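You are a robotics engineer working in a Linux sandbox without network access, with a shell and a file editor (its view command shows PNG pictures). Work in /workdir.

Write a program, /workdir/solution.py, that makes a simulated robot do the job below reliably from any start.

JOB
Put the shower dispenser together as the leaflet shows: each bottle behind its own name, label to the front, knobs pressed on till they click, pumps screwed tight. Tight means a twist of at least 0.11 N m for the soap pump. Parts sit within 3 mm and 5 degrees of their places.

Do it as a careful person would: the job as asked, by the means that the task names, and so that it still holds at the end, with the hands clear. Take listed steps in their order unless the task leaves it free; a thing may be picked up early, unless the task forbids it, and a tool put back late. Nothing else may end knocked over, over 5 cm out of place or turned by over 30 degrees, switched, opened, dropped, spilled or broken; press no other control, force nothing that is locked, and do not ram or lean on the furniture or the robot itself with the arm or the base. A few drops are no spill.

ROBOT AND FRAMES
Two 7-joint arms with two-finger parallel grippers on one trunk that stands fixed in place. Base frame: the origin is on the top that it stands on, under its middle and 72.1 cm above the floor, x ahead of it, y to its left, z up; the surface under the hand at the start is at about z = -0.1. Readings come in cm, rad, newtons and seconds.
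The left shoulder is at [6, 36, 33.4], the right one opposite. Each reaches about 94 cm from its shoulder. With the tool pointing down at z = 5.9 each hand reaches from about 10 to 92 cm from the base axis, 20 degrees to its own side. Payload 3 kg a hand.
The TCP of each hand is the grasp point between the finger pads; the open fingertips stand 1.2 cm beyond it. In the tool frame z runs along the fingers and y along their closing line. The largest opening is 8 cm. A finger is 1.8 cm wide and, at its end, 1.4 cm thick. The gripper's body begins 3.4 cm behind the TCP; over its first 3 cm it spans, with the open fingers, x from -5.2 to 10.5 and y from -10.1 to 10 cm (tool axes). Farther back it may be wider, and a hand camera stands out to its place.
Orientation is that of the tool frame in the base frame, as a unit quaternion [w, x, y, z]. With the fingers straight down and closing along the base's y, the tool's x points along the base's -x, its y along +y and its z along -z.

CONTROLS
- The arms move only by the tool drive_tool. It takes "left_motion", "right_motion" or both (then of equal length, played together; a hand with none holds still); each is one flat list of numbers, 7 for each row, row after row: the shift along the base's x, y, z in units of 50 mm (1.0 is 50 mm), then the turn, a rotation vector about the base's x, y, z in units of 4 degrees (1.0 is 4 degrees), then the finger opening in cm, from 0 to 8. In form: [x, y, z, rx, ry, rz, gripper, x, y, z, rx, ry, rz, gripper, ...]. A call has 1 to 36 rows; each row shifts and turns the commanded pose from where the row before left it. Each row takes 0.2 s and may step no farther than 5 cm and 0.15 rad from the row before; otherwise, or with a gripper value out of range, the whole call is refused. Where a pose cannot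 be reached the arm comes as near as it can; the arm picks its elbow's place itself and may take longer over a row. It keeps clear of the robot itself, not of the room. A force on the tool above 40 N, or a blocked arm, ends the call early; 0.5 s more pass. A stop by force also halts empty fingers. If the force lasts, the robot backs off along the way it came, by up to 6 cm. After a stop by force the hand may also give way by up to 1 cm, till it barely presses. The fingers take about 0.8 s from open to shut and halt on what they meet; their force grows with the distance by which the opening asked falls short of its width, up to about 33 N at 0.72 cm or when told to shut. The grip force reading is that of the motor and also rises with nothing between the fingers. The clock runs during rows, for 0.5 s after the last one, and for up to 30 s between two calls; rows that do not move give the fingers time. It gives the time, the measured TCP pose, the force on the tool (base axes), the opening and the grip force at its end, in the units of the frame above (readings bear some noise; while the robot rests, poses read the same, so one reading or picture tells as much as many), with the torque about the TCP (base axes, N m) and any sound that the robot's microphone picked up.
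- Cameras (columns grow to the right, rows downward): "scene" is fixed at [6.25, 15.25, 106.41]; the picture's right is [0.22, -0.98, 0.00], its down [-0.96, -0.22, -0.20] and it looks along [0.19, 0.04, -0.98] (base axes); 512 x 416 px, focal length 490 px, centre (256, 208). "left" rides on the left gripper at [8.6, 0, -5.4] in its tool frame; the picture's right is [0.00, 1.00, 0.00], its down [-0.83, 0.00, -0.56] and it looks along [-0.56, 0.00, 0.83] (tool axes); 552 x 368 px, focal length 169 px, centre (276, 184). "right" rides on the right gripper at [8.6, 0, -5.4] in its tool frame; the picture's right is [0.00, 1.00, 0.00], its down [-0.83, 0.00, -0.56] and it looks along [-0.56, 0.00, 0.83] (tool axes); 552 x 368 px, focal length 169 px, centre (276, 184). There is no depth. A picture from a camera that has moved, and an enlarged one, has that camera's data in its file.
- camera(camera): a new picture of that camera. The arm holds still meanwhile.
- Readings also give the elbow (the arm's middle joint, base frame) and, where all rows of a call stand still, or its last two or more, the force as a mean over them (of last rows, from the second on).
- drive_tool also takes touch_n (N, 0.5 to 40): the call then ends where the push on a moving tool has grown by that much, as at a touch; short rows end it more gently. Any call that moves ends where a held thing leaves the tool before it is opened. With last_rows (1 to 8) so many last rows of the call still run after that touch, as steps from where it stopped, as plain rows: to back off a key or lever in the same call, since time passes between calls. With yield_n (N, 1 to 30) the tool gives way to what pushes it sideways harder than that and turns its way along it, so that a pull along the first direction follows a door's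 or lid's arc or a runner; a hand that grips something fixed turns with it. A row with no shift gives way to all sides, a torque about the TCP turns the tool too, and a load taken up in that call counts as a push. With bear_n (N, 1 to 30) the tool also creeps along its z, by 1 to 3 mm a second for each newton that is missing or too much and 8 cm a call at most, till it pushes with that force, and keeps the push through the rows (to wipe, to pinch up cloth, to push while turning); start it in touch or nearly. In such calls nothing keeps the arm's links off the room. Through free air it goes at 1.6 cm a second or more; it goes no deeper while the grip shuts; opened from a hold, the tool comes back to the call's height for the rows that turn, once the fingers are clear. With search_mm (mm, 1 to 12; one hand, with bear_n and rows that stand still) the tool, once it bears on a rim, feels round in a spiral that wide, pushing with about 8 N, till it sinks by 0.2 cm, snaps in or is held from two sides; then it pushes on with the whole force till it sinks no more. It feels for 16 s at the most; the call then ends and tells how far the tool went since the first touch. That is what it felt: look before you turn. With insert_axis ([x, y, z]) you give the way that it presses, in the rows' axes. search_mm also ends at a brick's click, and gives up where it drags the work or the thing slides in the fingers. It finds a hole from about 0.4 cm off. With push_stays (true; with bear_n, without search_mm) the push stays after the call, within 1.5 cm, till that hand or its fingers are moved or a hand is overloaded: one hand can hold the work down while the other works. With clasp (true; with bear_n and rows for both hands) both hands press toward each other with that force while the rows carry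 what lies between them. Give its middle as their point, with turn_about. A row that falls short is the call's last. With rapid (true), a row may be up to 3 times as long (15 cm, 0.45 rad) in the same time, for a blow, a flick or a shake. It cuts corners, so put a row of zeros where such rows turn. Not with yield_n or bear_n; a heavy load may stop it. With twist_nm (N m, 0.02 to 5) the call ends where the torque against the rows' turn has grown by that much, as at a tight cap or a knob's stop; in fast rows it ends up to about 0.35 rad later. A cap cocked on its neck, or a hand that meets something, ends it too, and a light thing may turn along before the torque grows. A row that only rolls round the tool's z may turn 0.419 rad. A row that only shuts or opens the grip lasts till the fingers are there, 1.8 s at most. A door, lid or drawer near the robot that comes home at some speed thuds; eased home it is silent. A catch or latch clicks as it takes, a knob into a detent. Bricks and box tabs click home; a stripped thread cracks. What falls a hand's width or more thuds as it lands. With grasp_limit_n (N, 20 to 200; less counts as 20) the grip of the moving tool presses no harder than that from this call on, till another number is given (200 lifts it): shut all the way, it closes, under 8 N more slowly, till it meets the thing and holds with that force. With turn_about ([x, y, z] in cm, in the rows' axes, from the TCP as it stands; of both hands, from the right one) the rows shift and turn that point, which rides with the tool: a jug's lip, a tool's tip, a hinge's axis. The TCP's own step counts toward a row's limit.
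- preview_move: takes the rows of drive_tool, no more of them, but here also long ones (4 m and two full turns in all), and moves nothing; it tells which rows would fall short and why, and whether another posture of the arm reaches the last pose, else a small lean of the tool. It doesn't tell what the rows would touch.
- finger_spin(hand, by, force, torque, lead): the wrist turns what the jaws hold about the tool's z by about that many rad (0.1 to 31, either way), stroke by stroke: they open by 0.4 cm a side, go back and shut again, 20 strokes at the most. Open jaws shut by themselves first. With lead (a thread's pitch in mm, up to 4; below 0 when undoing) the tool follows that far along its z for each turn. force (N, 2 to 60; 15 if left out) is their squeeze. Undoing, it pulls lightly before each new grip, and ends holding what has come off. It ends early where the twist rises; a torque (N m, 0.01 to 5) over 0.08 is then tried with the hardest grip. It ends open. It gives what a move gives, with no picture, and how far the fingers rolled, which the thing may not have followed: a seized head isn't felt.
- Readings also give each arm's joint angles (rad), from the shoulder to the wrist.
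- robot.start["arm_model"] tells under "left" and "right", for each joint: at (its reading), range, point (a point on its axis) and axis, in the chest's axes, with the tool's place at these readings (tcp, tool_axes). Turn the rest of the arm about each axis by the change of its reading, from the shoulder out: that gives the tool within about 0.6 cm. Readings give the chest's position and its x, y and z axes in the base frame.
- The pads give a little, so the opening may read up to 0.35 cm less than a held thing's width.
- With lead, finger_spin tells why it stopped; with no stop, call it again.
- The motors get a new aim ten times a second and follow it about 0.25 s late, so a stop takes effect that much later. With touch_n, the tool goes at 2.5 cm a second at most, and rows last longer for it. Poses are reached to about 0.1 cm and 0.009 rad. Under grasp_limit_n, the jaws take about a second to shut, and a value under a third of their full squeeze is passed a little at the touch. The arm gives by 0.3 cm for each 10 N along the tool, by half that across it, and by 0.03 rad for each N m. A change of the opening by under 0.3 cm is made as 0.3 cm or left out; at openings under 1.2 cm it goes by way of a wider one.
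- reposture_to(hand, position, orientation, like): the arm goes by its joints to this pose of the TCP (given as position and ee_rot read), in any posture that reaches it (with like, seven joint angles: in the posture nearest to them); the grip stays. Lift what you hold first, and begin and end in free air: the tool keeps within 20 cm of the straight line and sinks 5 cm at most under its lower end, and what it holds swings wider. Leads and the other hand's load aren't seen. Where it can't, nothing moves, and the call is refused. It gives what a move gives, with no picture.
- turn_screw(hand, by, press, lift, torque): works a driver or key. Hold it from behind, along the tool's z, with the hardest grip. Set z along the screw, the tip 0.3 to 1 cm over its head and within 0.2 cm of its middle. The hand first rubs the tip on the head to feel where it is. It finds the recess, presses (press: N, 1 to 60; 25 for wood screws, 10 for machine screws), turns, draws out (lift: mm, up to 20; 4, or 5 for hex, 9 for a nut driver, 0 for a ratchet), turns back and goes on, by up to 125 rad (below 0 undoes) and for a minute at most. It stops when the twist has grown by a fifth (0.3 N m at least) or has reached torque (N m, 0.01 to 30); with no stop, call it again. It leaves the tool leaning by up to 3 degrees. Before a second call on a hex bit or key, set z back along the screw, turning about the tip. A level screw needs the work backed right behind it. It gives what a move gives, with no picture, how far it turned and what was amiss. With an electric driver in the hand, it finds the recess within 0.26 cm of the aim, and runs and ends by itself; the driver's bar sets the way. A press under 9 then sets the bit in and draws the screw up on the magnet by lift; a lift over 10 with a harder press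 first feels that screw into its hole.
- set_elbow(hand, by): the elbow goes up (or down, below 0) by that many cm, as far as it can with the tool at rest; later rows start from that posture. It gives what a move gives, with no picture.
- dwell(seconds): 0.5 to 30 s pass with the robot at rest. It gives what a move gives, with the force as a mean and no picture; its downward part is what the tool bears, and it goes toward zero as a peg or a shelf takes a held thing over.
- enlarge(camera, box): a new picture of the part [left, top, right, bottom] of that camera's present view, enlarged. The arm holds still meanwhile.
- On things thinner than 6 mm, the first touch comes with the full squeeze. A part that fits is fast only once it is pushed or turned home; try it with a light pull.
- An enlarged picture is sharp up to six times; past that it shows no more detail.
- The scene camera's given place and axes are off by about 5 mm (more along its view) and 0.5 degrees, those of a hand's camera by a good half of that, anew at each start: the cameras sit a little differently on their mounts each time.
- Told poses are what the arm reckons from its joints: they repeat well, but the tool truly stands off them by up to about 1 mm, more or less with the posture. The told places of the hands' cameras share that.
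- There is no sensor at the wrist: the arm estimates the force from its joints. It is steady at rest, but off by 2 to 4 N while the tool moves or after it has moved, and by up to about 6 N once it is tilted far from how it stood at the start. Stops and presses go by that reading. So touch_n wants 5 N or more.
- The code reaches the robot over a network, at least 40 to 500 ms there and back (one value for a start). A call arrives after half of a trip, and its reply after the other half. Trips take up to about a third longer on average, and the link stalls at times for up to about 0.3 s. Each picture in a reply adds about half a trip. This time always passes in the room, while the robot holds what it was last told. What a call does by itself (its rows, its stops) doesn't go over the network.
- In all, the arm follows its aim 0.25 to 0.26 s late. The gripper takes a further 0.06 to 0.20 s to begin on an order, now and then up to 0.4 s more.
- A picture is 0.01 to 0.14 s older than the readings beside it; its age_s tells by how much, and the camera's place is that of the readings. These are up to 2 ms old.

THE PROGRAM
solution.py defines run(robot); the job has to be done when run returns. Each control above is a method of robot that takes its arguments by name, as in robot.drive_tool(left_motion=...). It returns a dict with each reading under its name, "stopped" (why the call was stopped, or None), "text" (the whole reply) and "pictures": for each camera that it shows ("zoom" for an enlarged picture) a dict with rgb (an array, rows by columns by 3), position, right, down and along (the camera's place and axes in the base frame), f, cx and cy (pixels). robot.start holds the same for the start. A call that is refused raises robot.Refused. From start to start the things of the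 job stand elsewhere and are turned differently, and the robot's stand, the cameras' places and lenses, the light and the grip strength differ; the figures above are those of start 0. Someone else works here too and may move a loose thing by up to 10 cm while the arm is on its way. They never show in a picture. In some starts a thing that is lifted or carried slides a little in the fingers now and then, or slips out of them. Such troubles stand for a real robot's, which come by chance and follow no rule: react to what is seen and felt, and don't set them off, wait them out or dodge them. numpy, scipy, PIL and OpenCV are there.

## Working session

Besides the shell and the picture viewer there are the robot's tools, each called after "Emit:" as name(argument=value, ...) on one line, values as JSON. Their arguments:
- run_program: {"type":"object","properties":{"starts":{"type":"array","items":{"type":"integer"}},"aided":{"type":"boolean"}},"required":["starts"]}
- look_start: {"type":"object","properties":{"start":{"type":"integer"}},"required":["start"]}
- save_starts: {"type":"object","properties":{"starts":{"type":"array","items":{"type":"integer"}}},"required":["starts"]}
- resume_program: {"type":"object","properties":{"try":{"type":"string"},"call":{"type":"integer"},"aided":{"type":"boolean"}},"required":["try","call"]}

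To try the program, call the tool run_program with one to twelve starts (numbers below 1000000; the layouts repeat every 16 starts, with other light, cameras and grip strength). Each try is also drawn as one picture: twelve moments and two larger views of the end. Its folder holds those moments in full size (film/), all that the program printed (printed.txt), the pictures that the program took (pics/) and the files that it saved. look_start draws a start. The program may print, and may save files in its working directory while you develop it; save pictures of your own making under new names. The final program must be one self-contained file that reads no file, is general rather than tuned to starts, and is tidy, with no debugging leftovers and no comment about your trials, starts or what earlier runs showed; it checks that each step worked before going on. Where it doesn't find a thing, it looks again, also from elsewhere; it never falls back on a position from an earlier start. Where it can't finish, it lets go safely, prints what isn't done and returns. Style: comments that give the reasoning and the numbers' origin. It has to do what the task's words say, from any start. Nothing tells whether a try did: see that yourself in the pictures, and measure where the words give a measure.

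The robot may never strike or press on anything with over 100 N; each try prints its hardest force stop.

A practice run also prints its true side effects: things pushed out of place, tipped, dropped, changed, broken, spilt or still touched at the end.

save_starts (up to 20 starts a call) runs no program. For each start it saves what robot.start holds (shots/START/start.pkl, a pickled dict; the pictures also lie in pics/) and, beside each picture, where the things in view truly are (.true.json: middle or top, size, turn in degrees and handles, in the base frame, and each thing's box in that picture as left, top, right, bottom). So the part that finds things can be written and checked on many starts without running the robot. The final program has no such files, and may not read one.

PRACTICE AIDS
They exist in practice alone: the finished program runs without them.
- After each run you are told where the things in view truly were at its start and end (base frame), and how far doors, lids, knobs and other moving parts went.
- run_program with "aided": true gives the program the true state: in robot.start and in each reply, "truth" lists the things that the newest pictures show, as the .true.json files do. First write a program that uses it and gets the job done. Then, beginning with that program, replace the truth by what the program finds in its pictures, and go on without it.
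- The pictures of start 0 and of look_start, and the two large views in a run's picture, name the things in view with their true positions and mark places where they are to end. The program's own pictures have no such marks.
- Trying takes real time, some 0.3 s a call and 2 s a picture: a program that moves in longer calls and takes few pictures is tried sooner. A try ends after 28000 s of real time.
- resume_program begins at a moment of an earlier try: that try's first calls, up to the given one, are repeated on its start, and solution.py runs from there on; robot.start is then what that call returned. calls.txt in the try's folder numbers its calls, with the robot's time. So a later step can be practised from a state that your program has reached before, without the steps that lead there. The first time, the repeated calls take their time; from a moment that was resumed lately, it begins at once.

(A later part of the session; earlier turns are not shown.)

```bash
cd /workdir && wc -l src/*.py && ls dev runs | head -100
```

```text
   152 src/10_basics.py
    65 src/20_parts.py
   160 src/30_edges.py
    95 src/40_arm.py
   106 src/45_room.py
   198 src/50_find.py
    79 src/55_kit.py
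   419 src/60_body.py
   156 src/70_eyes.py
   219 src/75_survey.py
   182 src/78_handle.py
   173 src/79_fit.py
    83 src/80_job.py
  2087 total
dev:
ba.py
base.py
build.sh
col.py
dims.py
ed.py
fake.py
hook.py
lib.py
meas.py
mont.py
plan.py
r0.py
r1.py
r2.py
room.py
t1.py
t2.py
t3.py
t4.py
t5.py
t6.py
tab.py

runs:
002_start0
004_start7
005_start2
006_start2
007_start7
009_start2
010_start2
011_start2
012_start2
013_start2
014_start2
015_start2
016_start2
017_start2
018_start2
019_start2
020_start2
021_start2
022_start2
023_start2
024_start2
024_start3
024_start8
025_start2
025_start3
025_start8
```

```bash
cd /workdir && cat src/10_basics.py src/20_parts.py src/30_edges.py
```

```text
import itertools

import cv2
import numpy as np
from scipy import ndimage
from scipy.sparse.csgraph import dijkstra
from scipy.spatial import ConvexHull
from scipy.spatial.transform import Rotation

# ---------------------------------------------------------------------------
# Poses: 4 x 4 matrices, in cm
# ---------------------------------------------------------------------------

HANDS = ("left", "right")
UP = np.array([0.0, 0.0, 1.0])
rad = np.radians


def turn(vector):
    return cv2.Rodrigues(np.asarray(vector, float))[0]


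def turn_vector(matrix):
    return Rotation.from_matrix(matrix).as_rotvec()


def frame(place=(0, 0, 0), axes=np.eye(3)):
    pose = np.eye(4)
    pose[:3, :3], pose[:3, 3] = axes, place
    return pose


def shift(x=0.0, y=0.0, z=0.0):
    return frame((x, y, z))


def spin(x=0.0, y=0.0, z=0.0):
    return frame(axes=turn((x, y, z)))


def nudge(six):
    return frame(six[:3], turn(six[3:]))


def inverse(pose):
    return frame(-pose[:3, :3].T @ pose[:3, 3], pose[:3, :3].T)


def apply(pose, points):
    return np.asarray(points, float) @ pose[:3, :3].T + pose[:3, 3]


def unit(vector):
    return vector / np.maximum(np.linalg.norm(vector, axis=-1, keepdims=True), 1e-9)


def wrap(angle, period=2 * np.pi):
    return (angle + period / 2) % period - period / 2


def heading(pose):
    return np.arctan2(pose[1, 0], pose[0, 0])


def tilt(pose):
    return np.arccos(np.clip(pose[2, 2], -1, 1))


def apart(one, other):
    return np.linalg.norm(one[:3, 3] - other[:3, 3])


def angle_between(one, other):
    return np.linalg.norm(turn_vector(one[:3, :3] @ other[:3, :3].T))


# ---------------------------------------------------------------------------
# Shapes: unions of convex solids, each given by its corners
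# ---------------------------------------------------------------------------

def box(x0, x1, y0, y1, z0, z1):
    return np.array(list(itertools.product((x0, x1), (y0, y1), (z0, z1))), float)


def lathe(profile, x=0.0, y=0.0, sides=28):
    """A round solid, from (radius, height) pairs."""
    angles = np.arange(sides) * 2 * np.pi / sides
    return np.array([(x + r * np.cos(a), y + r * np.sin(a), z) for r, z in profile for a in angles])


def rounded(half_x, half_y, radius, profile):
    """A block with round corners, from (inset, height) pairs."""
    points = []
    for quarter, (sx, sy) in enumerate(((1, 1), (-1, 1), (-1, -1), (1, -1))):
        for a in (quarter + np.linspace(0, 1, 4)) * np.pi / 2:
            points += [(sx * (half_x - radius) + (radius - inset) * np.cos(a),
                        sy * (half_y - radius) + (radius - inset) * np.sin(a), z) for inset, z in profile]
    return np.array(points)


class Shape:
    """Knows which of its edges show from a given place, and what it hides."""

    def __init__(self, solids, spacing=0.4):
        self.solids = solids
        self.corners = np.vstack(solids)
        self.middle = (self.corners.min(0) + self.corners.max(0)) / 2
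        self.radius = np.linalg.norm(self.corners - self.middle, axis=1).max()
        self.planes, ends, shares, faces, weights = [], [], [], [], []
        first = 0
        for solid in solids:
            hull = ConvexHull(solid)
            self.planes.append(np.unique(hull.equations.round(5), axis=0).astype(np.float32))
            for i, (triangle, beside) in enumerate(zip(hull.simplices, hull.neighbors)):
                for k, j in enumerate(beside):
                    normals = hull.equations[[i, j], :3]
                    if j < i or normals[0] @ normals[1] > 0.99999:
                        continue
                    a, b = np.delete(triangle, k)
                    length = np.linalg.norm(solid[a] - solid[b])
                    count = max(1, round(length / spacing))
                    ends += [(first + a, first + b)] * count
                    shares += list((np.arange(count) + 0.5) / count)
                    faces += [normals] * count
                    weights += [length / count / spacing] * count
            first += len(solid)
        self.ends, self.shares = np.array(ends), np.array(shares)[:, None]
        a, b = self.corners[self.ends.T]
        self.points, self.tangents = a + (b - a) * self.shares, unit(b - a)
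        self.faces, self.weights = np.array(faces), np.array(weights)
        self.sharp = np.sum(self.faces[:, 0] * self.faces[:, 1], 1) < 0.5

    def hides(self, eye, points, skin=0.012):
        """Which sight lines from the eye to the points pass through the shape, deeper than skin."""
        hidden = np.zeros(len(points), bool)
        rays = (points - eye).astype(np.float32)
        for planes in self.planes:
            outside = (planes[:, :3] @ eye + planes[:, 3] + skin).astype(np.float32)
            rate = rays @ planes[:, :3].T + np.float32(1e-9)
            crossing = -outside / rate
            enter = np.where(rate < 0, crossing, 0).max(1, initial=0)
            leave = np.where(rate > 0, crossing, 1).min(1, initial=1)
            hidden |= enter < leave
        return hidden

    def edges_from(self, eye):
        """Indices of the edge points on an outline or on a sharp crease."""
        facing = np.einsum("nkj,nj->nk", self.faces, eye - self.points) > 0
        shown = np.flatnonzero((facing[:, 0] != facing[:, 1]) | (facing.all(1) & self.sharp))
        return shown[~self.hides(eye, self.points[shown])]


# ---------------------------------------------------------------------------
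# The parts. Sizes (cm) are measured from calibrated close-up pictures.
# A part's origin is under its middle, x runs along it and -y is its front.
# ---------------------------------------------------------------------------

FLOOR = 0.8                 # of the caddy's pockets
ROW_Y = 2.25                # the line of pockets and posts
PITCH = 6.8                 # from pocket to pocket
POST_X = 10.8
SHOULDER = 9.8              # of the seated bottles: the bar lies on it
BAR_THICK = 0.8
BAR_REST = 0.9              # height of the wooden rest that the bar comes on
BOTTLE_HIGH = 11.9
DISH_Y = -2.85
RACK_HIGH = 9.4             # the pumps' collars stand on the rack's top
PUMP_TOP = 4.5              # above the collar's lower rim, which is the pump's origin
TUBE = 8.8                  # below it
THREAD_TOP = 11.5           # height of the collar's rim in the caddy where the thread takes it
LEAD = 0.3                  # of the thread, per turn
THREAD = 4 * np.pi          # it is two turns long, so the nozzle ends as it was set on

CADDY = Shape([
    box(-12, 12, -5.55, 5.55, 0, 0.55),
    box(-9.8, 9.8, -0.77, -0.43, 0.3, 4.1),
    box(-9.8, 9.8, 4.95, 5.25, 0.3, 4.75),
    box(-9.7, 9.7, -5.15, -4.95, 0.3, 1.0),
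    *[solid for s in (1, -1) for solid in (
        box(s * 2.7, s * 4.1, -0.5, 5.0, 0.3, 3.45),
        box(s * 9.5, s * 9.79, -0.5, 5.0, 0.3, 3.45),
        box(s * 9.5, s * 9.69, -5.0, -0.6, 0.3, 1.0),
        lathe([(0.6, 0.3), (0.6, 9.7)], s * POST_X, ROW_Y, 20),
        lathe([(0.4, 9), (0.4, 11.65), (0.26, 11.95)], s * POST_X, ROW_Y, 20))]], 0.5)
# Openings are drawn as thin lids, which gives their rims as edges.
DISH = Shape([rounded(9.4, 2.0, 0.5, [(0.2, 0), (0, 0.4), (0, 1.4), (0.1, 1.5)]),
              rounded(9.08, 1.68, 0.2, [(0, 1.45), (0, 1.501)])])
BOTTLE = Shape([rounded(2.6, 2.6, 0.5, [(0.49, 0), (0.25, 0.07), (0.07, 0.25), (0, 0.5),
                                        (0, 8.5), (0.07, 8.75), (0.25, 8.93), (0.49, 9)]),
                lathe([(1.2, 8.5), (1.2, 11.8), (1.1, BOTTLE_HIGH)]),
                lathe([(0.89, 11.85), (0.89, BOTTLE_HIGH + 0.001)])], 0.25)
BAR = Shape([box(-12, 12, -2, 2, 0, BAR_THICK),
             *[lathe([(r, 0.75), (r, BAR_THICK + 0.001)], x)
               for x, r in ((-POST_X, 0.46), (-PITCH, 1.29), (0, 1.29), (PITCH, 1.29), (POST_X, 0.46))]])
KNOB = Shape([lathe([(0.95, 0), (0.95, 1.55), (0.8, 1.83), (0.4, 2.0)])], 0.12)
PUMP = Shape([lathe([(1.6, 0), (1.6, 1.8), (1.42, 2.1)]),
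              lathe([(0.44, 1), (0.44, 3.6)]),
              lathe([(1.15, 3.3), (1.15, 4.4), (1.06, PUMP_TOP)]),
              box(-0.39, 0.39, -3.58, -0.5, 3.75, 4.3),
              lathe([(0.25, -TUBE), (0.25, 1)], sides=12)], 0.2)
NOZZLE = Shape(PUMP.solids[3:4], 0.2)
RACK = Shape([box(-10.5, 10.5, -2.1, 2.1, 8.5, RACK_HIGH),
              box(-10.49, -9.5, -2.09, 2.09, 0, 9), box(9.5, 10.49, -2.09, 2.09, 0, 9)], 0.6)
LEAFLET_SHEET = Shape([box(-21, 21, 0, 0.2, 0, 30.4)], 30)
LEAFLET_LEAN = shift(0, -9.65, 0.15) @ spin(x=rad(-30))
LEAFLET = Shape([apply(LEAFLET_LEAN, LEAFLET_SHEET.corners)], 1.5)

# One finger, from its pad's face (y = 0) outward, in tool axes: dark pad, metal tip, shank.
FINGER = Shape([np.array([(s * x, y, z) for s in (1, -1) for x, y, z in corners]) for corners in (
    ((0.88, 0, -0.54), (1.09, 0.83, -0.71), (0.88, 0, 0.8), (0.7, 0, 1.11), (0.4, 0, 1.21),
     (1.09, 0.83, 0.74), (0.85, 0.83, 1.0)),
    ((1.08, 0.8, -0.7), (1.08, 1.29, -0.7), (1.08, 0.8, 0.74), (1.08, 1.29, 0.64), (0.85, 1.25, 0.95)),
    ((1.07, 0.69, -0.72), (1.07, 1.43, -0.72), (1.07, 1.85, -2.6), (1.07, 2.6, -2.6),
     (1.07, 1.85, -3.7), (1.07, 2.6, -3.7)))], 0.08)
PALM = Shape([box(-2.2, 2.2, -30, 30, -9, -3.55)], 9)


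# ---------------------------------------------------------------------------
# Pictures, and fitting shapes to their edges
# ---------------------------------------------------------------------------

# The hand camera's given place in the tool frame (columns: right, down, along).
MOUNT = frame((8.62, 0.02, -5.355), Rotation.from_matrix(
    [[-0.0016, -0.8268, -0.5625], [1.0, -0.0016, -0.0005], [-0.0005, -0.5625, 0.8268]]).as_matrix())


class View:
    """A picture with its camera. mount_error is that camera's live calibration (6 numbers)."""

    def __init__(self, picture, camera, mount_error, opening=None):
        self.rgb = np.ascontiguousarray(picture["rgb"][..., :3], np.uint8)
        self.f = picture["f"]
        self.centre = np.array([picture["cx"], picture["cy"]]) - 0.5      # as array indices
        self.size = np.array(self.rgb.shape[1::-1])
        axes = np.array([picture["right"], picture["down"], picture["along"]], float).T
        self.told = frame(picture["position"], Rotation.from_matrix(axes).as_matrix())
        self.camera, self.mount_error, self.opening = camera, mount_error, opening
        self.tool = self.told @ inverse(MOUNT)
        self._smooth = {}

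    @property
    def pose(self):
        return self.told @ nudge(self.mount_error)

    def pixels(self, in_camera):
        return in_camera[..., :2] / np.maximum(in_camera[..., 2:], 0.1) * self.f + self.centre

    def project(self, points):
        return self.pixels(apply(inverse(self.pose), points))

    def contains(self, pixels, margin=2):
        return np.all((pixels >= margin) & (pixels <= self.size - 1 - margin), -1)

    def rays(self, pixels):
        flat = (np.asarray(pixels, float) - self.centre) / self.f
        return np.concatenate([flat, np.ones_like(flat[..., :1])], -1) @ self.pose[:3, :3].T

    def on_level(self, pixels, z):
        """Where the sight lines of these pixels meet a level plane."""
        rays, eye = self.rays(pixels), self.pose[:3, 3]
        return eye + rays * (z - eye[2]) / np.minimum(rays[..., 2:], -1e-3)

    def smooth(self, blur):
        """Log colours, so that an edge is as strong in shade as in light."""
        if blur not in self._smooth:
            self._smooth[blur] = cv2.GaussianBlur(np.log(self.rgb + np.float32(40)), (0, 0), blur)
        return self._smooth[blur]

    def fingers(self):
        half = shift(y=self.opening / 2)
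        return [(FINGER, self.tool @ half), (FINGER, self.tool @ spin(z=np.pi) @ half)]

    def shows(self, points, screens=(), own_hand=True):
        """Which points are in the picture and behind none of the (shape, pose) screens."""
        shown = self.contains(self.project(points)) & (apply(inverse(self.pose), points)[:, 2] > 1)
        if self.opening is not None:
            screens = [*screens, (PALM, self.tool), *(self.fingers() if own_hand else [])]
        for shape, pose in screens:
            back = inverse(pose)
            shown[shown] = ~shape.hides(apply(back, self.pose[:3, 3]), apply(back, points[shown]), -0.06)
        return shown


def sample(image, pixels):
    grid = np.asarray(pixels, np.float32)
    flat = grid.reshape(-1, grid.shape[-2], 2)
    values = cv2.remap(image, flat, None, cv2.INTER_LINEAR, borderMode=cv2.BORDER_REPLICATE)
    return values.reshape(grid.shape[:-1] + image.shape[2:])


class Sighting:
    """One shape in one picture. locate(x) gives its pose in the camera for the unknowns x."""

    STEPS = 9           # samples to each side of an expected edge
    FAINT = 0.035       # log colour change per sample at which an edge counts half

    def __init__(self, view, shape, locate, screens=(), weight=1.0):
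        self.view, self.shape, self.locate, self.screens, self.weight = view, shape, locate, screens, weight

    def search(self, x, reach):
        """Collect the strongest colour edges within reach (cm) across each expected edge."""
        view, shape, pose = self.view, self.shape, self.locate(x)
        shown = shape.edges_from(inverse(pose)[:3, 3])
        shown = shown[view.shows(apply(view.pose @ pose, shape.points[shown]), self.screens, shape is not FINGER)]
        self.shown, self.points = shown, shape.points[shown]
        if not len(shown):
            return
        seen = apply(pose, self.points)
        self.start = view.pixels(seen)
        run = view.pixels(apply(pose, self.points + 0.01 * shape.tangents[shown])) - self.start
        self.px_per_cm = view.f / np.median(seen[:, 2])
        # An edge seen end on tells little.
        self.worth = shape.weights[shown] * np.minimum(1, np.linalg.norm(run, axis=1) / (0.01 * self.px_per_cm))
        along = unit(run)
        self.across = along[:, ::-1] * (1, -1)
        self.step = float(np.clip(np.round(reach * self.px_per_cm / self.STEPS), 1, 12))
        offsets = np.arange(-self.STEPS - 2, self.STEPS + 3) * self.step
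        line = self.start[:, None] + offsets[:, None] * self.across[:, None]
        image = view.smooth(0.3 + 0.5 * self.step)
        colours = np.mean([sample(image, line + k * self.step * along[:, None]) for k in (-2, -0.7, 0.7, 2)], 0)
        change = np.linalg.norm(colours[:, 2:] - colours[:, :-2], axis=2) / 2
        change *= view.contains(line[:, 1:-1], 1)
        before, here, after = change[:, :-2], change[:, 1:-1], change[:, 2:]
        peaks = np.where((here > before) & (here >= after), here, 0)
        places = offsets[2:-2] + self.step * (before - after) / np.minimum(2 * (before + after - 2 * here), -1e-9)
        best = np.argsort(-peaks, 1)[:, :4]
        peaks = np.take_along_axis(peaks, best, 1)
        self.found = np.where(peaks > 0, np.take_along_axis(places, best, 1), 0)
        # Faint edges count less, and so do those beside a much stronger one.
        self.strength = peaks ** 2 / (peaks ** 2 + self.FAINT ** 2) * peaks / (peaks[:, :1] + 1e-9)

    def moved(self, x):
        return np.sum((self.view.pixels(apply(self.locate(x), self.points)) - self.start) * self.across, 1)

    def pull(self, now, width):
        """For each point: how far off its likely edge is (px), and how sure that match is."""
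        gaps = self.found - now[:, None]
        match = self.strength * np.exp(-0.5 * (gaps / width) ** 2)
        total = match.sum(1)
        return (match * gaps).sum(1) / (total + 1e-9), total / (total + 0.15)

    def support(self, x):
        """The share of the expected edges that the picture really has."""
        self.search(x, 0)
        if len(self.points) < 8:
            return 0.0
        sure = self.pull(self.moved(x), max(1.0, 0.025 * self.px_per_cm))[1]
        return float(np.average(sure, weights=self.worth))


def fit(sightings, spread, reaches=(0.8, 0.3, 0.0), x=None):
    """Unknowns (prior: 0 +- spread) that lay the shapes on the edges, searched coarse to fine."""
    spread = np.asarray(spread, float)
    x = np.zeros(len(spread)) if x is None else x.copy()
    free = np.flatnonzero(spread > 0)
    for reach in reaches:
        linear = []
        for s in sightings:
            s.search(x, reach)
            if len(s.points):
                slopes = [s.moved(x + 1e-4 * (np.arange(len(x)) == k)) / 1e-4 for k in free]
                linear.append((s, np.array(slopes).T))
        change = np.zeros(len(free))
        for width in (5, 4, 3, 2.5, 2, 1.5, 1.5) if reach else (3, 2, 1.5, 1.2, 1.2):
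            normal = np.diag(spread[free] ** -2.0)
            slope = -normal @ (x[free] + change)
            for s, jacobian in linear:
                gap, sure = s.pull(jacobian @ change, width * s.step)
                # Neighbouring points err together, so each is trusted to two samples only.
                weight = s.weight * s.worth * sure / (2.0 * s.step) ** 2
                normal = normal + jacobian.T @ (jacobian * weight[:, None])
                slope = slope + jacobian.T @ (weight * gap)
            change += np.linalg.solve(normal, slope)
        x[free] += change
    return x
```

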